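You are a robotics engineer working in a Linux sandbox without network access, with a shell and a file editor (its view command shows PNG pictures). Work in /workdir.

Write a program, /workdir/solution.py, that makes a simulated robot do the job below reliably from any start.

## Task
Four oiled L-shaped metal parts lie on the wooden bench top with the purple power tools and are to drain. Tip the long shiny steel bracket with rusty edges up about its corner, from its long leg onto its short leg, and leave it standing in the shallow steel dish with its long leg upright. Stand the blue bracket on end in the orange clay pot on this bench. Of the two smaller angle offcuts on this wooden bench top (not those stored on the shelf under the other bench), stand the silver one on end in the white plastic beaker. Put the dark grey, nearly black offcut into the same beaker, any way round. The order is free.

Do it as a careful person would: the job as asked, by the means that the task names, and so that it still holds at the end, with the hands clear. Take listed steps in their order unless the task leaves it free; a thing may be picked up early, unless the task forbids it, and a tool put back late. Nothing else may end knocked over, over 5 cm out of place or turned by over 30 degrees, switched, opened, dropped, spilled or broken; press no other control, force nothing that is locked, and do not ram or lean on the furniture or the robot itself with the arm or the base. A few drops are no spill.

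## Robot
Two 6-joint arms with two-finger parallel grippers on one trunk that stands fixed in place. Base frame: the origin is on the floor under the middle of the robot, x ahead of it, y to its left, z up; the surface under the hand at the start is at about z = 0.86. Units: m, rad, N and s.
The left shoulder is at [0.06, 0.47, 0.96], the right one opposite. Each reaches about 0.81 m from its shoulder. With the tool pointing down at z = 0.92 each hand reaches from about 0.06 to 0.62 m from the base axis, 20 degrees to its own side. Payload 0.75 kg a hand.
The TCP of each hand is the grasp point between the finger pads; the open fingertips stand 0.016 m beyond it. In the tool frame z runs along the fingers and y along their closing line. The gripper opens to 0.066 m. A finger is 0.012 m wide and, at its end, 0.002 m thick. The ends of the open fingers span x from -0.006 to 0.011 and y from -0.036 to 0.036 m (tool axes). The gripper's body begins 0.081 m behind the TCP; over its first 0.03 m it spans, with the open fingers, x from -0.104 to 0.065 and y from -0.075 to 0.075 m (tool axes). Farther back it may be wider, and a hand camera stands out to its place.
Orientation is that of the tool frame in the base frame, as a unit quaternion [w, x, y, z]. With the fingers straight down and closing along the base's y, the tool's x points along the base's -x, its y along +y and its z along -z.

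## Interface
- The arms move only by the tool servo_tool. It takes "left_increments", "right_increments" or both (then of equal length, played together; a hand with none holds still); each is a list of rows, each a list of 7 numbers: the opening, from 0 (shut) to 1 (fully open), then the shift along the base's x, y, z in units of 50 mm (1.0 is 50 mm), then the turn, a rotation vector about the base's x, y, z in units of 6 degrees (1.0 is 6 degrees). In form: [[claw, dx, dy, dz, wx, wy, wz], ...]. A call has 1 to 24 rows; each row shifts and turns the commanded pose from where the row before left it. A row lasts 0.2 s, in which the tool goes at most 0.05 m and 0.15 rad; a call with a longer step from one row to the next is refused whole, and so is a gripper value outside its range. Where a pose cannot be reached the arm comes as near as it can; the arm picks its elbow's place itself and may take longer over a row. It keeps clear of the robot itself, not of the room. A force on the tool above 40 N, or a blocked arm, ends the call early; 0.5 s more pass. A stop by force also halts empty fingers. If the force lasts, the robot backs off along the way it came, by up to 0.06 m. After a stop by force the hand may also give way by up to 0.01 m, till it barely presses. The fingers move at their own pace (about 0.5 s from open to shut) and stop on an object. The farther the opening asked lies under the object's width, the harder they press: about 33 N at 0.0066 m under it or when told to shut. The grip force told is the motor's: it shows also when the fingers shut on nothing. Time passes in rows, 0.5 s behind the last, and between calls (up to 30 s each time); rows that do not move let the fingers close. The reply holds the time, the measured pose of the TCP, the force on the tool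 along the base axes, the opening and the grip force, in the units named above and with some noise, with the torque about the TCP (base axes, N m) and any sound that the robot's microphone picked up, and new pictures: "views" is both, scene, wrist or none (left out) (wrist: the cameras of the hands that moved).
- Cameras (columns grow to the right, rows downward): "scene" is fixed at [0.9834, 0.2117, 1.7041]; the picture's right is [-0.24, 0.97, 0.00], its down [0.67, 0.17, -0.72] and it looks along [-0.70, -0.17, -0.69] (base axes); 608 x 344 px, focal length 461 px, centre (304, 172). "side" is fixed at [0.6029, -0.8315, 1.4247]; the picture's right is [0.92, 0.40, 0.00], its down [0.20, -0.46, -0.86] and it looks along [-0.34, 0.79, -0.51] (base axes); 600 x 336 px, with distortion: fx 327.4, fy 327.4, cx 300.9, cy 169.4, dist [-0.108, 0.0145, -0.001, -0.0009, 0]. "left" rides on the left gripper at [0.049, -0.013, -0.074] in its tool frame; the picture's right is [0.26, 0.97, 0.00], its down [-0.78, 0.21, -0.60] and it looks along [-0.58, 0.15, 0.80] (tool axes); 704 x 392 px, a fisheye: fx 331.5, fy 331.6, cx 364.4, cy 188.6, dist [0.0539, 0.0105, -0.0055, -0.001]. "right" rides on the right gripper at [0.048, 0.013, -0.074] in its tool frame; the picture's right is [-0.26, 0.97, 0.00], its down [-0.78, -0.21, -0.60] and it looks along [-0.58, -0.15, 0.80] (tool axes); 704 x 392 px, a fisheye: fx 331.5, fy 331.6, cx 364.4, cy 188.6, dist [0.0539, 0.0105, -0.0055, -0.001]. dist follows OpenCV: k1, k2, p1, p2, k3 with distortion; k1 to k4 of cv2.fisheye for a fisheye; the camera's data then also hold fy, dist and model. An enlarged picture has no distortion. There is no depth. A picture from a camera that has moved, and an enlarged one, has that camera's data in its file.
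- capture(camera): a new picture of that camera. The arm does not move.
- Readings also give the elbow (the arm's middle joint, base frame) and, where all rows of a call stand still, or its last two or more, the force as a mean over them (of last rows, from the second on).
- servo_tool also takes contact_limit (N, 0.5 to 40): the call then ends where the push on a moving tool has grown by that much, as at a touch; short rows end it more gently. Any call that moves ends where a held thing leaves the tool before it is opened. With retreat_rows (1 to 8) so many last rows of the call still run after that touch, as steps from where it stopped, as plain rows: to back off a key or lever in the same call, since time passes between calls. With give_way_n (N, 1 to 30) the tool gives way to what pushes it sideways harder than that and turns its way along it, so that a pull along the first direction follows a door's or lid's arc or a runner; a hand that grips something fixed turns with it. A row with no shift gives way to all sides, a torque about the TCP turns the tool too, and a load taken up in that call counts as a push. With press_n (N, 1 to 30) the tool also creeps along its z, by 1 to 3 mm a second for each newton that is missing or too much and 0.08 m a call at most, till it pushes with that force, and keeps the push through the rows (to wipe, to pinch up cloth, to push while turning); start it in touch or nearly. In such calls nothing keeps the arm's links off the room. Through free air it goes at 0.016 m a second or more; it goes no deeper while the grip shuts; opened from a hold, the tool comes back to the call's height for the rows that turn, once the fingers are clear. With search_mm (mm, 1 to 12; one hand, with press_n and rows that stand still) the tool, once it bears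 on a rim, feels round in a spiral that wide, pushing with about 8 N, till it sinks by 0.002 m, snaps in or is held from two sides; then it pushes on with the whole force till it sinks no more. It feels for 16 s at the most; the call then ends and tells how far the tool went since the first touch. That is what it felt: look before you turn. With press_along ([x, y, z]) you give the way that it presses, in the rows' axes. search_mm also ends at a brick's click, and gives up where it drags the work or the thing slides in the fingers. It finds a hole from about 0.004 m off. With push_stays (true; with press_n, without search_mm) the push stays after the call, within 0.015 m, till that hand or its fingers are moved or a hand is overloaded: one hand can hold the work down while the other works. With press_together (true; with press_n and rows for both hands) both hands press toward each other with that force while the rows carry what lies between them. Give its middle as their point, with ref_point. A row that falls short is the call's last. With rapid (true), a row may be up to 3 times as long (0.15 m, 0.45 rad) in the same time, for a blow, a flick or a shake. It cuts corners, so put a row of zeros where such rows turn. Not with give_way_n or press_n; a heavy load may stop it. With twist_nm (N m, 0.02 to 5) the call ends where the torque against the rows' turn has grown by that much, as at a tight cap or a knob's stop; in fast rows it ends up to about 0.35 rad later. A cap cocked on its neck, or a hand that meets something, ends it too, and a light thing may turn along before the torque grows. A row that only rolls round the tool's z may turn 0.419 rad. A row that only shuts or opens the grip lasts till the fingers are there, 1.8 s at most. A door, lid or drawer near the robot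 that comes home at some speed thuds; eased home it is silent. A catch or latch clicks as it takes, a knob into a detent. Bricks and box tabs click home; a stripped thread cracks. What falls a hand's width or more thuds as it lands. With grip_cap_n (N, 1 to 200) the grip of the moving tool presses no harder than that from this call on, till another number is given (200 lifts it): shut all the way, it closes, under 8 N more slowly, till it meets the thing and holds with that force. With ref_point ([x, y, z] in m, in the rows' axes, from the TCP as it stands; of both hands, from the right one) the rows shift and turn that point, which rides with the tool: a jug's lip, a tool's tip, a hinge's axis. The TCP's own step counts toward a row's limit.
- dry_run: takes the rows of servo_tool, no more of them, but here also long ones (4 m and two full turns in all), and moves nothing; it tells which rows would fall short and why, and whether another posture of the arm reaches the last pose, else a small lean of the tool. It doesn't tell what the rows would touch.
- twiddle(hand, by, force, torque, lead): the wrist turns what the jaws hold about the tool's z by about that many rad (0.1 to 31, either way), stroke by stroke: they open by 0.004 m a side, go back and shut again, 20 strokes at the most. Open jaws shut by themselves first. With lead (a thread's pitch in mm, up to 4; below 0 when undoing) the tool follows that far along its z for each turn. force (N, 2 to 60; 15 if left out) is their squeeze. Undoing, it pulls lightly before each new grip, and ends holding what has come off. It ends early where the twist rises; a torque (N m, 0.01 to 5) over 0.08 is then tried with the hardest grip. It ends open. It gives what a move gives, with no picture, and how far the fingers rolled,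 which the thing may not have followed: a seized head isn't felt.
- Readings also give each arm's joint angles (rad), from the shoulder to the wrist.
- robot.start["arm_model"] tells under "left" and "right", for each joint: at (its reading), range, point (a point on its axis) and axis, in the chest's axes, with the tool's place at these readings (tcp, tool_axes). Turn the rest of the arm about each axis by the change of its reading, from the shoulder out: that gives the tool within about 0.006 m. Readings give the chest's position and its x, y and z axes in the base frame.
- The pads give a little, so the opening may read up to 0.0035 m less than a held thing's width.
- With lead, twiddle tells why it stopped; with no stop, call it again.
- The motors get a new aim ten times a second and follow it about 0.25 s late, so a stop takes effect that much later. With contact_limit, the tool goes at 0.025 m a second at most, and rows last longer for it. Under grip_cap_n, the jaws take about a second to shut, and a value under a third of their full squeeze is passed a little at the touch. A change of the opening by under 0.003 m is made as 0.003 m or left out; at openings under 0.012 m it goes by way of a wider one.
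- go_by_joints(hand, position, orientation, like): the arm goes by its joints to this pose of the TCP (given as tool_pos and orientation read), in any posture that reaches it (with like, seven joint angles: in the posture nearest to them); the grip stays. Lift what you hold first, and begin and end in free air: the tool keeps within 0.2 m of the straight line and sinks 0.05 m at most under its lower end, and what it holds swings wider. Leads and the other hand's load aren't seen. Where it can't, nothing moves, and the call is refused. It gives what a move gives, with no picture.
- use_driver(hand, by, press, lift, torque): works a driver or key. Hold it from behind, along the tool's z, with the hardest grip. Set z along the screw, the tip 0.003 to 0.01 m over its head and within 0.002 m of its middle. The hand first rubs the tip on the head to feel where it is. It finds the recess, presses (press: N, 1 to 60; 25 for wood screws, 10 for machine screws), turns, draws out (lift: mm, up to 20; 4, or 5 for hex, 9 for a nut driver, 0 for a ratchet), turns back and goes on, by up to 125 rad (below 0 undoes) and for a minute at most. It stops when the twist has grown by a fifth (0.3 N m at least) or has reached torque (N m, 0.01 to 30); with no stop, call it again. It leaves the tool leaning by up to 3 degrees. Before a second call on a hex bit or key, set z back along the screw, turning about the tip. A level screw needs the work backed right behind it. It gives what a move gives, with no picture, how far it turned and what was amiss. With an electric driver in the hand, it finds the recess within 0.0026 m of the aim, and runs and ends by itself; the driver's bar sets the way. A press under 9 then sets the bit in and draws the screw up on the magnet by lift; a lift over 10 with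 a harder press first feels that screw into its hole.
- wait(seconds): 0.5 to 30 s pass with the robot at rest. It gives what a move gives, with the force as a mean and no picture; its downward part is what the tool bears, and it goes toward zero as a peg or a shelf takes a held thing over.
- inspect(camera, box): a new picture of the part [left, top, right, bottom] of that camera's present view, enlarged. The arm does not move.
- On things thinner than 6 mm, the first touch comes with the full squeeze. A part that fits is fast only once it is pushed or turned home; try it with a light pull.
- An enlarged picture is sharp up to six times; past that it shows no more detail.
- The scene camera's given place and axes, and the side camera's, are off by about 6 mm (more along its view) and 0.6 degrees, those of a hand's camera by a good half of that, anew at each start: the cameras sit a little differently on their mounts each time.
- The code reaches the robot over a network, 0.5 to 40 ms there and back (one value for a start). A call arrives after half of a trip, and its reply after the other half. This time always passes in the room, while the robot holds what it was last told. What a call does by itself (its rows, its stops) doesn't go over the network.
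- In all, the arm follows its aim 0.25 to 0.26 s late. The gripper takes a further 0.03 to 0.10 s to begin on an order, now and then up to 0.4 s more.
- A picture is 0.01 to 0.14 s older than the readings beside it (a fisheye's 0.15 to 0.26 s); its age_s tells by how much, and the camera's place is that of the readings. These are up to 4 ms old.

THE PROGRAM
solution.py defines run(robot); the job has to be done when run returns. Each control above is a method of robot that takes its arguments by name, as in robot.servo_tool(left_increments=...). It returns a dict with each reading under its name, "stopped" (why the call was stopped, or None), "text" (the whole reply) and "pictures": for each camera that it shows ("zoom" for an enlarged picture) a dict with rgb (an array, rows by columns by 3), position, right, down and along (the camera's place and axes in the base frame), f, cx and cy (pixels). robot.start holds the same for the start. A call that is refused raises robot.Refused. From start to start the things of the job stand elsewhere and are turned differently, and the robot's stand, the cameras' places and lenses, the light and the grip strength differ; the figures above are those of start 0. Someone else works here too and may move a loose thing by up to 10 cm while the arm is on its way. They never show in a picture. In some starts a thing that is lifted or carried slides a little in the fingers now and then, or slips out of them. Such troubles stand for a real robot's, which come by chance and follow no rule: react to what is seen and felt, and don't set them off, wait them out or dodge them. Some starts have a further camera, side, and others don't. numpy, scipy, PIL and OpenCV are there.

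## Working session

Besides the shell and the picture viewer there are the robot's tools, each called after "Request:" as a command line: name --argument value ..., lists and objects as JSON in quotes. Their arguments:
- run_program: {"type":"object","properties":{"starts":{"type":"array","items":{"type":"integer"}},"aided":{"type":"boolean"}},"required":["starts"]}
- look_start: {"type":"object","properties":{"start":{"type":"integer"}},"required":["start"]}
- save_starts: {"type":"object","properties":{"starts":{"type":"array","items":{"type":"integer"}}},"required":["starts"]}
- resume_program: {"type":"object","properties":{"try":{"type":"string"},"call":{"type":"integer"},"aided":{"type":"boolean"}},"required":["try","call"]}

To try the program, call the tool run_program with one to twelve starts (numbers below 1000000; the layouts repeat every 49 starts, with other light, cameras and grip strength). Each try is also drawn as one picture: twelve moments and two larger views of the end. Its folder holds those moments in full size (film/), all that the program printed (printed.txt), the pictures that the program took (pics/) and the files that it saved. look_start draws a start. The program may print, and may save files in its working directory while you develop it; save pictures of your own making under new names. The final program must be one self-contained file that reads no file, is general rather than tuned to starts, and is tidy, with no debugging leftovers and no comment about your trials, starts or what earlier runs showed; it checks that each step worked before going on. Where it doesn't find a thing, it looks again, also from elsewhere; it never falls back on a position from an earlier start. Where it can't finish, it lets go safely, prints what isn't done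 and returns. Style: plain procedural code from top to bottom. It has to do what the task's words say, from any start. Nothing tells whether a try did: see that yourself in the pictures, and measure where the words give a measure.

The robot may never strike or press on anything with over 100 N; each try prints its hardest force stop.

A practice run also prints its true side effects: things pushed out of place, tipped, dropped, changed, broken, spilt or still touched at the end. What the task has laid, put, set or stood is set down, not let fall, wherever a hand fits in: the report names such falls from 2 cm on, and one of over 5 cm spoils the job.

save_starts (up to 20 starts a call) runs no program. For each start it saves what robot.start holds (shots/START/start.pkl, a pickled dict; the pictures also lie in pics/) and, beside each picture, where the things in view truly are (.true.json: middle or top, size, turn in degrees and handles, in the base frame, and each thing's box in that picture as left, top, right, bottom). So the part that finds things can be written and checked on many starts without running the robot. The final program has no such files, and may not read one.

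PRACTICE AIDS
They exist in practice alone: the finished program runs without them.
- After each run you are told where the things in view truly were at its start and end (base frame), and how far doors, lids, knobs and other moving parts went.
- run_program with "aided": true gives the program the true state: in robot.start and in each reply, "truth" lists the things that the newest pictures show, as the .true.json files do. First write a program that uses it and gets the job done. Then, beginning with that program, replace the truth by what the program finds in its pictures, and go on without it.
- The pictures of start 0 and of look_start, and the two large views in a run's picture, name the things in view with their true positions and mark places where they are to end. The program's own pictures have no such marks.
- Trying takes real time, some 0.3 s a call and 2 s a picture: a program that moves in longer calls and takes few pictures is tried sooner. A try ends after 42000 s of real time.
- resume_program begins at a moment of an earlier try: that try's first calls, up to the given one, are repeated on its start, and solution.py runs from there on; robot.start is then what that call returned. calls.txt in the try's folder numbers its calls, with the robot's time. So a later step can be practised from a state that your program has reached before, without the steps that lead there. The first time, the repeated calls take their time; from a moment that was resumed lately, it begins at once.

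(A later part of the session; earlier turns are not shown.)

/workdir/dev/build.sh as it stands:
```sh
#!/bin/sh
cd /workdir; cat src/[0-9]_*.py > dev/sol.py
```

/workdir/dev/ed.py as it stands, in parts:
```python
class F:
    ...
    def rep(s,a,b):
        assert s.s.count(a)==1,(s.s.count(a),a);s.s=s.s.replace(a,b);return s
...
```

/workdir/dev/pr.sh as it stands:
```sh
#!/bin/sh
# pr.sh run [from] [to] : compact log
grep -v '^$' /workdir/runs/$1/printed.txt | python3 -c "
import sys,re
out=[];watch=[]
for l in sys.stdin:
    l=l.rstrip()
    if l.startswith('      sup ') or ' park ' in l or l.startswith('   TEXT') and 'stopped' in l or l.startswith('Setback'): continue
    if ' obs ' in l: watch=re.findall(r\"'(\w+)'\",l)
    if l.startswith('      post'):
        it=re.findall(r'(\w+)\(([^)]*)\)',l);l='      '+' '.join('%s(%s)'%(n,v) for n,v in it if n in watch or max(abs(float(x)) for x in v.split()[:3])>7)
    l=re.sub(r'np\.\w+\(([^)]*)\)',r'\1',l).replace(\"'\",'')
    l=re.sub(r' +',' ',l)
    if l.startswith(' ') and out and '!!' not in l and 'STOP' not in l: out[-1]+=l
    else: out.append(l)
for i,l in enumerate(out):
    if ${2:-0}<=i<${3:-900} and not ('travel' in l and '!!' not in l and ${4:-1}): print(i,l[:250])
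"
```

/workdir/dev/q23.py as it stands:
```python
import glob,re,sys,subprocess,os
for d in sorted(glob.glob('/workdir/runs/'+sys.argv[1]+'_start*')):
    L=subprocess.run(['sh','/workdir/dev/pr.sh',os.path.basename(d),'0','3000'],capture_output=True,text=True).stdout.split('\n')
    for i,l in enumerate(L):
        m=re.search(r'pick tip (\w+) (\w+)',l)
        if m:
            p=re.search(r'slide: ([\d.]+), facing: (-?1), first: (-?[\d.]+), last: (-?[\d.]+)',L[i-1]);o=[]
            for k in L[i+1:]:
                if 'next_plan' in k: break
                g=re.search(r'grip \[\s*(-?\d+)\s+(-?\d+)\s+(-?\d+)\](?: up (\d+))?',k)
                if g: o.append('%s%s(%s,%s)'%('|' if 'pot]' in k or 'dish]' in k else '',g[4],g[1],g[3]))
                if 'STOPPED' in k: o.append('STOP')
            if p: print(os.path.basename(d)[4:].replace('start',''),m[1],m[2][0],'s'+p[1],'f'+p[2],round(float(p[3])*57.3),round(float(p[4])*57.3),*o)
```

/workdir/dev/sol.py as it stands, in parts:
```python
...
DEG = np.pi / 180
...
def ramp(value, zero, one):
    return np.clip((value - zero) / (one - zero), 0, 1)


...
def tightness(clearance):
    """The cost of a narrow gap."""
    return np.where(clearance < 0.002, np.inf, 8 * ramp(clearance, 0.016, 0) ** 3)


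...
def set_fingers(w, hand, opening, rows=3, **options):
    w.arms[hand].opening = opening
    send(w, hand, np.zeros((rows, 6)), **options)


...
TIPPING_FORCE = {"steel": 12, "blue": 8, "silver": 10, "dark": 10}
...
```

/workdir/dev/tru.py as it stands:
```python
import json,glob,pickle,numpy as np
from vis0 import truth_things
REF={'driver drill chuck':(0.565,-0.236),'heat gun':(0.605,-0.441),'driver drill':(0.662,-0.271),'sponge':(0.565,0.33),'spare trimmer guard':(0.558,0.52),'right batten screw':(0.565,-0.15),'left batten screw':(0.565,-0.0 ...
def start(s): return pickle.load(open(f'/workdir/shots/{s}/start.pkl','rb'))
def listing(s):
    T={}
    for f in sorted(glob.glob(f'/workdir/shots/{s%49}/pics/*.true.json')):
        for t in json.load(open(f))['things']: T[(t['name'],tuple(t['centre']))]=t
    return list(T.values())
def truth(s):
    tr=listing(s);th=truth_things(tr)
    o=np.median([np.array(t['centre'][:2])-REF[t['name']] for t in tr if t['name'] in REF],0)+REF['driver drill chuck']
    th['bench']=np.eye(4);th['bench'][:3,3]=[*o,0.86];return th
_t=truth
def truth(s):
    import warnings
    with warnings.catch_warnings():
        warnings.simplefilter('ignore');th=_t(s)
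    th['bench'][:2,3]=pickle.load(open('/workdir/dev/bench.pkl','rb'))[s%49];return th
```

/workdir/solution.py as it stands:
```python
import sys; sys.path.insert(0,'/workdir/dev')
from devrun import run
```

```bash
cd /workdir; export OMP_NUM_THREADS=1 OPENBLAS_NUM_THREADS=1; for r in 015 016 017; do python dev/q23.py $r | grep -i blue | cut -c1-170; done; cat dev/ed.py; cat dev/plan49.py
```

```text
50 blue l s0.04 f1 -20 -60 62(91,1) 32(92,2) 6(92,2) |1(91,2) |0(92,2)
68 blue l s0.08 f1 -10 -60 59(99,1) 31(99,2) 6(100,2) |36(103,4) 31(106,6) STOP
68 blue l s0.0 f1 -10 -60 58(95,0) 27(95,1) 0(94,1) 1(94,1) |0(95,1) |0(95,1)
74 blue l s0.0 f-1 -40 -20 60(81,6) 29(82,10) 0(83,11) 1(84,11) |0(86,12) |0(86,12)
84 blue l s0.0 f1 -10 -40 58(98,1) 28(96,2) 1(95,3) 0(94,3) |1(97,4) |0(98,4)
100 blue l s0.0 f-1 -40 -30 61(82,6) 27(84,9) 1(85,10) 1(85,11) |1(90,10) |0(90,10)
102 blue l s0.0 f1 -20 -60 60(97,2) 26(97,3) 0(98,3) 1(97,3) |36(98,6) |0(97,5) |0(97,5)
103 blue l s0.0 f1 -30 -60 STOP
103 blue l s0.0 f1 -30 -60 STOP
103 blue l s0.0 f-1 20 40 61(90,0) 32(89,3) 2(90,4) 3(90,4) |0(89,4) |1(89,3)
106 blue l s0.0 f1 0 -40 58(92,-1) 29(91,2) 2(93,2) 3(93,2) |1(93,2) |0(93,2)
107 blue l s0.0 f1 20 -40 57(93,3) 24(92,3) 0(92,4) 1(92,4) |2(99,3) |1(99,4)
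108 blue l s0.0 f1 -30 -60 59(99,2) 31(99,3) 2(98,4) 1(99,4) |0(99,5) |0(99,5)
109 blue l s0.0 f1 -10 -60 60(89,0) 28(88,1) 1(88,0) 1(89,1) |2(94,1) |1(94,1)
110 blue l s0.0 f1 50 10 57(92,7) 29(96,6) 3(94,8) 3(94,8) |1(94,9) |0(94,9)
111 blue r s0.0 f1 20 -60 58(81,2) 29(80,1) 6(79,2) 1(76,2) 1(76,2) 1(78,2)
111 blue l s0.0 f1 -50 -50 1(88,-1) 1(88,-1) 0(88,-2) 1(87,-2) STOP
111 blue r s0.0 f1 -30 -60 STOP
111 blue l s0.0 f1 -30 -50 STOP
111 blue l s0.0 f-1 20 50 61(91,1) 31(91,3) 1(91,3) 1(91,3) |0(91,3) |0(91,3)
112 blue l s0.0 f1 -30 -60 STOP
112 blue l s0.0 f1 -20 -50 58(90,1) 31(92,4) 3(92,5) 3(92,5) |13(93,5) |0(92,4)
113 blue l s0.0 f1 40 -40 56(83,5) 27(82,5) 0(83,6) 1(82,6) |1(81,6) |0(81,6)
114 blue l s0.0 f1 50 20 59(83,5) 27(84,9) 1(84,9) 1(84,10) |1(84,11) |0(84,11)
115 blue l s0.0 f1 30 20 60(82,6) 28(84,8) 1(86,11) 0(86,11) |0(87,12) |0(87,12)
116 blue l s0.0 f1 -10 -60 62(90,1) 27(90,3) 0(91,3) 1(91,3) |13(93,6) |8(92,5) |0(91,4)
118 blue l s0.0 f1 20 -50
118 blue l s0.0 f1 10 -50
118 blue l s0.0 f1 0 -50
118 blue l s0.0 f1 -10 -50
118 blue l s0.0 f1 -20 -50
118 blue l s0.0 f-1 20 50
118 blue l s0.0 f-1 10 50
118 blue l s0.0 f1 -30 -60 STOP
118 blue l s0.0 f1 20 -40
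118 blue l s0.0 f1 10 -50
118 blue l s0.0 f1 0 -50
118 blue l s0.0 f1 -10 -50 58(86,1) 34(86,2) 7(86,3) 1(83,3) 1(83,4) |1(86,4) |0(85,4)
119 blue l s0.0 f1 10 -60 56(82,0) 23(82,1) 0(80,1) 1(80,1) |8(81,3) |0(81,2)
120 blue l s0.0 f1 -20 -60 61(90,2) 31(90,4) 1(91,4) 2(90,5) |0(90,5) |1(90,5)
121 blue l s0.0 f1 -10 -60 59(91,1) 28(91,1) 2(90,2) 2(89,1) |9(90,2) |0(90,2)
122 blue l s0.0 f1 -10 -20 59(88,0) 32(87,3) 7(90,4) 0(89,5) 1(89,6) |0(90,6) |0(91,5)
124 blue l s0.0 f1 -30 -60 61(89,3) 29(89,4) 0(88,4) 1(89,4) |38(89,5) |5(91,6) |1(91,6)
class F:
    def __init__(s,p): s.p='/workdir/src/'+[f for f in __import__('os').listdir('/workdir/src') if f.startswith(str(p))][0];s.s=open(s.p).read()
    def rep(s,a,b):
        assert s.s.count(a)==1,(s.s.count(a),a);s.s=s.s.replace(a,b);return s
    def between(s,a,b,new):
        i=s.s.index(a);j=s.s.index(b,i) if b else len(s.s);s.s=s.s[:i]+new+s.s[j:];return s
    def __enter__(s): return s
    def __exit__(s,t,*a):
        if t is None: open(s.p,'w').write(s.s)
from viz import *
import tru,time
def world(s):
    st=tru.start(s);w=S.new_world(Fake(st))
    for n,T in tru.truth(s).items(): S.set_thing(w,n,T,[0]*6)
    return w
def sim(s,w=None):
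    w=w or world(s)
    left=list(S.PARTS);out=[];t=time.time()
    for k in range(10):
        if not left: break
        p=S.next_plan(w,left)
        if not p: out.append('NONE:'+','.join(left));break
        if p.kind=='shift': S.set_thing(w,p.name,p.spot,[0]*6);out.append('SHIFT %s %s %.1f'%(p.name,p.hand[0],p.cost));continue
        if p.kind=='tip':
            F=S.where(w,p.name);parts,an,ah=S.tipping_arc(p.name,F,p.point,p.axis,p.slide,[0,1.]);T=S.tipping_tools(S.apply(parts,p.point),an,ah,p.facing,p.first,p.last)[-1];g=S.inv(parts[-1])@T
            d='f%d %d>%d s%d'%(p.facing,round(p.first/S.DEG),round(p.last/S.DEG),p.slide*100)
        else: g=p.grip;d='l%d'%round(np.degrees(np.arccos(-p.grip[2,2])))
        c,stood=S.placings(w,p.hand,p.name,g[None],p.width)
        if not np.isfinite(c[0]): out.append('NOPLACE '+p.name);break
        S.set_thing(w,p.name,S.where(w,S.GOAL[p.name])@stood[0],[0]*6);left.remove(p.name);out.append('%s %s %.1f/%.1f %s'%(p.name,p.hand[0],p.cost,c[0],d))
    print(s,'%.0fs'%(time.time()-t),' | '.join(out),flush=True);return w
if __name__=='__main__':
    for s in eval(sys.argv[1]): sim(s)
```

```bash
cd /workdir/dev; export OMP_NUM_THREADS=1 OPENBLAS_NUM_THREADS=1; cp sol.py sol_017.py; python - <<'EOF'
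from ed import F
with F(6) as f:
    f.rep('''    set_fingers(w, hand, 0.0, 7, grip_cap_n=TIPPING_FORCE[name] if plan.kind == "tip" else 200)
''','''    force = TIPPING_FORCE[name] if plan.kind == "tip" else 200
    set_fingers(w, hand, 0.0, 7, grip_cap_n=force)
    if w.reply[hand + "_width"] > plan.width + 0.003:   # a light grip may stick on the top
        set_fingers(w, hand, 0.0, 5, grip_cap_n=200)
        set_fingers(w, hand, 0.0, grip_cap_n=force)
''')
    f.rep("for step in range(60):","for step in range(90):").rep("elif step > 50:","elif step > 80:")
with F(4) as f:
    f.rep("base = extra + tightness(gaps.min() + 0.004)","base = extra + tightness(gaps.min() - 0.004)")
    f.rep('''                costs += 2 * ramp(swivel, 50 * DEG, 90 * DEG) ** 2
''','''                costs += 2 * ramp(swivel, 50 * DEG, 90 * DEG) ** 2
                costs += ramp(np.abs(leans), 40 * DEG, 60 * DEG) ** 2
''')
EOF
sh build.sh; (python plan49.py 'range(0,49,2)' > /tmp/p0.txt 2>&1 &) ; python plan49.py 'range(1,49,2)' > /tmp/p1.txt 2>&1; sleep 45; cat /tmp/p0.txt /tmp/p1.txt | sort -n | cut -c1-230
```

```text
0 35s steel r 0.7/0.3 f1 40>-30 s0 | dark l 3.9/0.4 l30 | silver r 5.1/1.9 l30 | SHIFT blue r 8.4 | SHIFT blue r 4.9 | blue l 4.5/0.8 f-1 -40>-40 s0
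1 29s silver l 2.3/0.3 l45 | SHIFT steel r 2.2 | steel r 0.8/0.3 f1 10>-40 s0 | SHIFT dark r 4.2 | dark l 2.7/0.7 l45 | SHIFT blue r 6.7 | blue l 2.8/1.0 f1 -30>-50 s0
2 22s dark l 3.8/1.4 l30 | steel r 3.9/1.8 f-1 30>40 s0 | SHIFT silver r 4.1 | silver l 2.8/0.8 l50 | SHIFT blue r 3.7 | blue l 2.8/0.7 f1 30>20 s0
3 4s steel r 1.8/0.3 f1 -20>-50 s0 | silver l 2.3/0.4 l45 | dark l 2.6/0.7 l45 | SHIFT blue r 5.6 | blue l 2.9/0.8 f-1 -40>-30 s0
4 20s dark l 2.3/0.4 l45 | SHIFT steel r 2.7 | steel r 0.8/0.3 f1 20>-40 s0 | SHIFT blue l 3.5 | blue l 1.8/0.7 f1 50>20 s0 | SHIFT silver l 4.1 | silver l 2.7/0.7 l45
5 20s dark l 3.7/1.3 l30 | silver l 4.5/1.1 l30 | SHIFT steel r 2.2 | steel r 0.8/0.3 f1 20>-40 s0 | SHIFT blue l 4.3 | blue l 3.2/0.9 f1 -30>-50 s0
6 11s blue l 3.0/0.7 f1 0>-30 s0 | SHIFT steel r 2.1 | steel r 0.8/0.2 f1 10>-40 s0 | SHIFT dark l 3.6 | dark l 2.3/0.4 l45 | SHIFT silver l 3.9 | silver l 2.6/0.6 l45
7 10s dark l 2.3/0.4 l40 | silver l 3.5/1.3 l35 | SHIFT steel r 2.4 | steel r 0.9/0.1 f1 50>10 s0 | SHIFT blue l 5.5 | blue l 2.3/0.8 f1 50>20 s0
8 9s dark l 2.3/0.3 l45 | silver l 2.6/0.7 l50 | SHIFT steel r 4.0 | steel r 1.2/0.3 f1 -10>-40 s0 | SHIFT blue l 6.5 | blue l 1.8/0.9 f1 -10>-40 s0
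9 3s blue l 1.5/1.0 f1 10>-40 s0 | dark l 2.3/0.3 l45 | silver l 3.9/1.7 l35 | SHIFT steel l 5.5 | steel r 1.6/0.2 f1 30>10 s0
10 7s dark l 2.3/0.4 l45 | silver l 2.8/0.5 l50 | SHIFT steel r 2.1 | steel r 1.0/0.3 f1 0>-40 s0 | SHIFT blue l 3.4 | blue l 2.0/0.9 f1 -20>-50 s0
11 20s steel r 2.3/0.3 f-1 -40>-30 s0 | SHIFT silver l 3.9 | silver l 2.4/0.4 l40 | SHIFT dark r 4.6 | dark l 2.5/0.6 l45 | SHIFT blue l 6.2 | blue l 4.2/2.5 f1 -20>-60 s0
12 26s SHIFT steel r 2.2 | steel r 0.8/0.1 f1 40>-10 s0 | SHIFT blue l 3.0 | blue l 1.7/0.2 f1 20>-20 s0 | SHIFT dark r 3.6 | dark l 2.4/0.4 l40 | SHIFT silver l 3.9 | silver l 2.6/0.6 l45
13 28s steel r 1.6/0.2 f-1 -30>-10 s0 | dark l 3.5/0.5 l35 | SHIFT silver r 3.8 | silver l 2.6/0.6 l50 | SHIFT blue r 3.6 | blue l 2.9/0.8 f-1 -40>-30 s0
14 6s silver l 2.3/0.3 l40 | dark l 3.4/1.2 l35 | steel r 3.9/0.1 f1 0>0 s0 | SHIFT blue l 2.9 | blue l 2.1/0.9 f1 -20>-50 s0
15 5s steel r 1.3/0.3 f1 10>-20 s0 | silver l 2.3/0.3 l45 | dark l 2.5/0.6 l45 | SHIFT blue l 2.3 | blue l 1.4/1.1 f1 10>-40 s0
16 15s SHIFT steel r 2.4 | steel r 0.8/0.3 f1 20>-40 s0 | SHIFT blue l 3.6 | blue l 1.9/0.3 f1 20>-30 s0 | SHIFT silver l 3.8 | silver l 2.3/0.3 l45 | SHIFT dark l 4.0 | dark l 2.6/0.7 l50
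17 11s silver l 2.8/0.6 l35 | steel r 0.9/0.3 f1 10>-40 s0 | SHIFT blue r 3.5 | blue l 2.4/0.7 f1 30>10 s0 | SHIFT dark l 4.0 | dark l 2.6/0.6 l45
18 9s dark l 2.3/0.4 l40 | silver l 4.3/1.2 l30 | SHIFT steel r 2.2 | steel r 0.9/0.3 f1 20>-30 s0 | SHIFT blue l 2.6 | blue l 1.7/0.9 f1 -10>-40 s0
19 14s silver l 2.7/0.5 l35 | dark l 4.5/1.2 l30 | SHIFT steel r 7.4 | steel r 2.5/0.3 f1 -20>-50 s0 | SHIFT blue l 6.2 | blue l 4.1/0.8 f-1 -40>-40 s0
20 13s steel r 0.7/0.1 f1 40>-10 s0 | SHIFT blue l 2.7 | blue l 1.3/1.0 f1 20>-40 s0 | SHIFT dark l 3.5 | dark l 2.3/0.4 l45 | SHIFT silver r 4.0 | silver l 2.7/0.7 l50
21 4s steel r 1.0/0.3 f1 0>-40 s0 | silver l 2.3/0.3 l40 | dark l 3.5/1.3 l35 | SHIFT blue l 1.9 | blue l 1.2/1.0 f1 30>-40 s0
22 4s steel r 1.5/0.2 f1 -20>-50 s0 | silver l 2.3/0.4 l40 | dark l 3.8/1.4 l35 | SHIFT blue l 2.3 | blue l 1.5/0.8 f1 10>-30 s0
23 11s dark l 2.2/0.3 l45 | silver l 2.8/0.4 l50 | SHIFT steel r 2.0 | steel r 0.9/0.2 f1 0>-40 s0 | SHIFT blue l 3.1 | blue l 2.1/0.7 f1 50>20 s0
24 6s steel r 1.9/0.2 f-1 -30>-10 s0 | dark l 2.3/0.3 l45 | silver l 4.1/1.0 l30 | SHIFT blue l 2.7 | blue l 1.7/1.0 f1 0>-40 s0
25 13s SHIFT steel r 2.3 | steel r 1.1/0.2 f1 -10>-40 s0 | SHIFT silver l 3.5 | silver l 2.3/0.3 l45 | SHIFT blue l 3.8 | blue l 2.4/0.9 f-1 -40>-20 s0 | SHIFT dark l 4.3 | dark l 2.6/0.7 l50
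26 22s SHIFT steel r 3.5 | steel r 1.0/0.3 f1 0>-40 s0 | SHIFT silver l 3.6 | silver l 2.3/0.4 l40 | SHIFT dark l 4.0 | dark l 2.7/0.7 l45 | SHIFT blue l 3.8 | blue l 2.5/0.8 f1 -30>-50 s0
27 10s steel r 1.0/0.1 f-1 -40>-10 s0 | silver l 4.0/1.4 l30 | SHIFT blue l 2.3 | blue l 1.9/0.3 f1 -10>-40 s0 | SHIFT dark l 3.8 | dark l 2.6/0.7 l45
28 9s dark l 2.3/0.4 l45 | silver l 2.7/0.8 l50 | SHIFT blue l 2.4 | blue l 1.6/1.0 f1 0>-40 s0 | SHIFT steel l 5.6 | steel r 1.5/0.3 f1 -20>-50 s0
29 15s steel r 0.8/1.2 f1 40>-20 s0 | SHIFT blue l 1.7 | blue l 1.4/0.7 f1 10>-30 s0 | SHIFT dark r 3.8 | dark l 2.3/0.4 l45 | SHIFT silver r 3.9 | silver l 2.5/0.4 l50
30 4s silver l 2.8/0.6 l35 | dark l 3.4/0.5 l50 | steel r 4.4/1.8 f-1 40>50 s0 | SHIFT blue l 5.0 | blue l 1.8/0.8 f1 50>20 s0
31 20s steel r 1.2/0.3 f1 -10>-40 s0 | SHIFT dark r 4.1 | dark l 2.3/0.4 l40 | SHIFT silver l 4.0 | silver l 2.5/0.5 l45 | SHIFT blue r 4.9 | blue l 1.7/0.7 f1 50>20 s0
32 2s dark l 2.3/0.3 l40 | silver l 3.5/1.3 l35 | steel r 3.9/1.8 f-1 30>50 s0 | blue l 4.1/2.3 f-1 20>40 s0
33 12s silver l 2.3/0.3 l40 | SHIFT steel r 3.5 | steel r 0.9/0.4 f1 20>-40 s0 | SHIFT dark l 3.9 | dark l 2.6/0.6 l45 | SHIFT blue l 4.7 | blue l 1.9/0.9 f1 -10>-40 s0
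34 24s SHIFT steel r 1.8 | steel r 0.6/0.2 f1 30>-40 s0 | SHIFT blue l 2.8 | blue l 1.5/0.7 f1 40>-10 s0 | SHIFT dark l 3.5 | dark l 2.3/0.4 l45 | SHIFT silver l 3.9 | silver l 2.5/0.6 l45
35 6s steel r 1.5/0.1 f1 20>0 s0 | silver l 2.3/0.4 l45 | dark l 2.5/0.5 l45 | SHIFT blue l 3.1 | blue l 1.8/0.2 f1 50>10 s0
36 10s steel r 0.7/0.2 f1 30>-40 s0 | SHIFT blue l 2.5 | blue l 1.1/1.0 f1 40>-40 s0 | SHIFT silver r 3.8 | silver l 2.3/0.4 l45 | SHIFT dark r 4.4 | dark l 2.7/0.8 l40
37 22s SHIFT steel r 2.6 | steel r 0.9/0.2 f1 50>0 s0 | SHIFT blue r 3.6 | blue r 2.2/2.8 f1 20>-60 s0 | SHIFT dark r 3.8 | dark l 2.3/0.4 l45 | SHIFT silver r 4.1 | silver l 2.7/0.7 l45
38 32s dark l 2.3/0.4 l45 | SHIFT steel r 2.1 | steel r 1.0/0.3 f1 0>-40 s0 | SHIFT silver r 3.9 | silver l 2.6/0.7 l40 | SHIFT blue r 2.6 | blue l 2.1/0.9 f1 -20>-50 s0
39 14s dark l 2.4/0.4 l40 | SHIFT silver l 4.0 | silver l 2.7/0.8 l45 | SHIFT blue l 4.3 | blue l 2.3/0.8 f1 40>20 s0 | SHIFT steel r 5.3 | steel r 1.2/0.3 f1 -10>-40 s0
40 12s silver l 2.3/0.4 l40 | SHIFT steel r 1.9 | steel r 0.8/0.3 f1 20>-40 s0 | SHIFT dark l 4.1 | dark l 2.6/0.6 l45 | SHIFT blue r 3.4 | blue l 2.4/0.8 f1 -30>-50 s0
41 9s steel r 4.1/1.8 f-1 40>50 s0 | SHIFT silver l 3.9 | silver l 2.3/0.4 l45 | SHIFT blue l 4.0 | blue l 2.7/1.1 f1 -20>-50 s0 | SHIFT dark l 4.2 | dark l 2.8/0.8 l45
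42 9s steel r 1.7/0.2 f-1 -40>-20 s0 | dark l 2.3/0.4 l40 | SHIFT silver l 3.9 | silver l 2.6/0.7 l50 | SHIFT blue l 4.4 | blue l 2.8/0.7 f1 -10>-20 s0
43 5s steel r 1.6/0.2 f-1 -40>-20 s0 | dark l 2.3/0.4 l45 | silver l 4.1/1.8 l35 | SHIFT blue l 2.1 | blue l 1.5/0.8 f1 20>-30 s0
44 10s steel r 0.9/0.3 f1 0>-40 s0 | SHIFT blue l 3.2 | blue l 1.2/1.1 f1 40>-40 s0 | SHIFT silver r 3.7 | silver l 2.3/0.3 l45 | SHIFT dark l 4.2 | dark l 2.7/0.7 l45
45 15s SHIFT blue l 3.6 | blue l 1.8/0.7 f1 50>20 s0 | SHIFT steel r 2.5 | steel r 0.8/0.1 f1 40>0 s0 | SHIFT dark l 4.0 | dark l 2.3/0.4 l40 | SHIFT silver l 3.9 | silver l 2.6/0.7 l50
46 4s steel r 2.1/0.3 f1 -20>-50 s0 | dark l 2.3/0.3 l45 | silver l 2.8/0.8 l40 | SHIFT blue l 1.9 | blue l 1.2/1.0 f1 30>-40 s0
47 6s silver l 2.2/0.3 l45 | steel r 3.3/0.3 f-1 -40>-40 s0 | SHIFT blue l 3.1 | blue l 2.2/0.7 f1 40>20 s0 | SHIFT dark l 4.0 | dark l 2.6/0.6 l45
48 20s SHIFT steel r 2.0 | steel r 0.8/0.3 f1 20>-40 s0 | SHIFT blue l 2.8 | blue l 1.4/1.0 f1 10>-40 s0 | SHIFT silver r 3.5 | silver l 2.4/0.4 l40 | SHIFT dark r 3.8 | dark l 2.5/0.6 l45
```

```bash
cd /workdir; cp dev/sol.py solution.py
```

```text
(no output)
```

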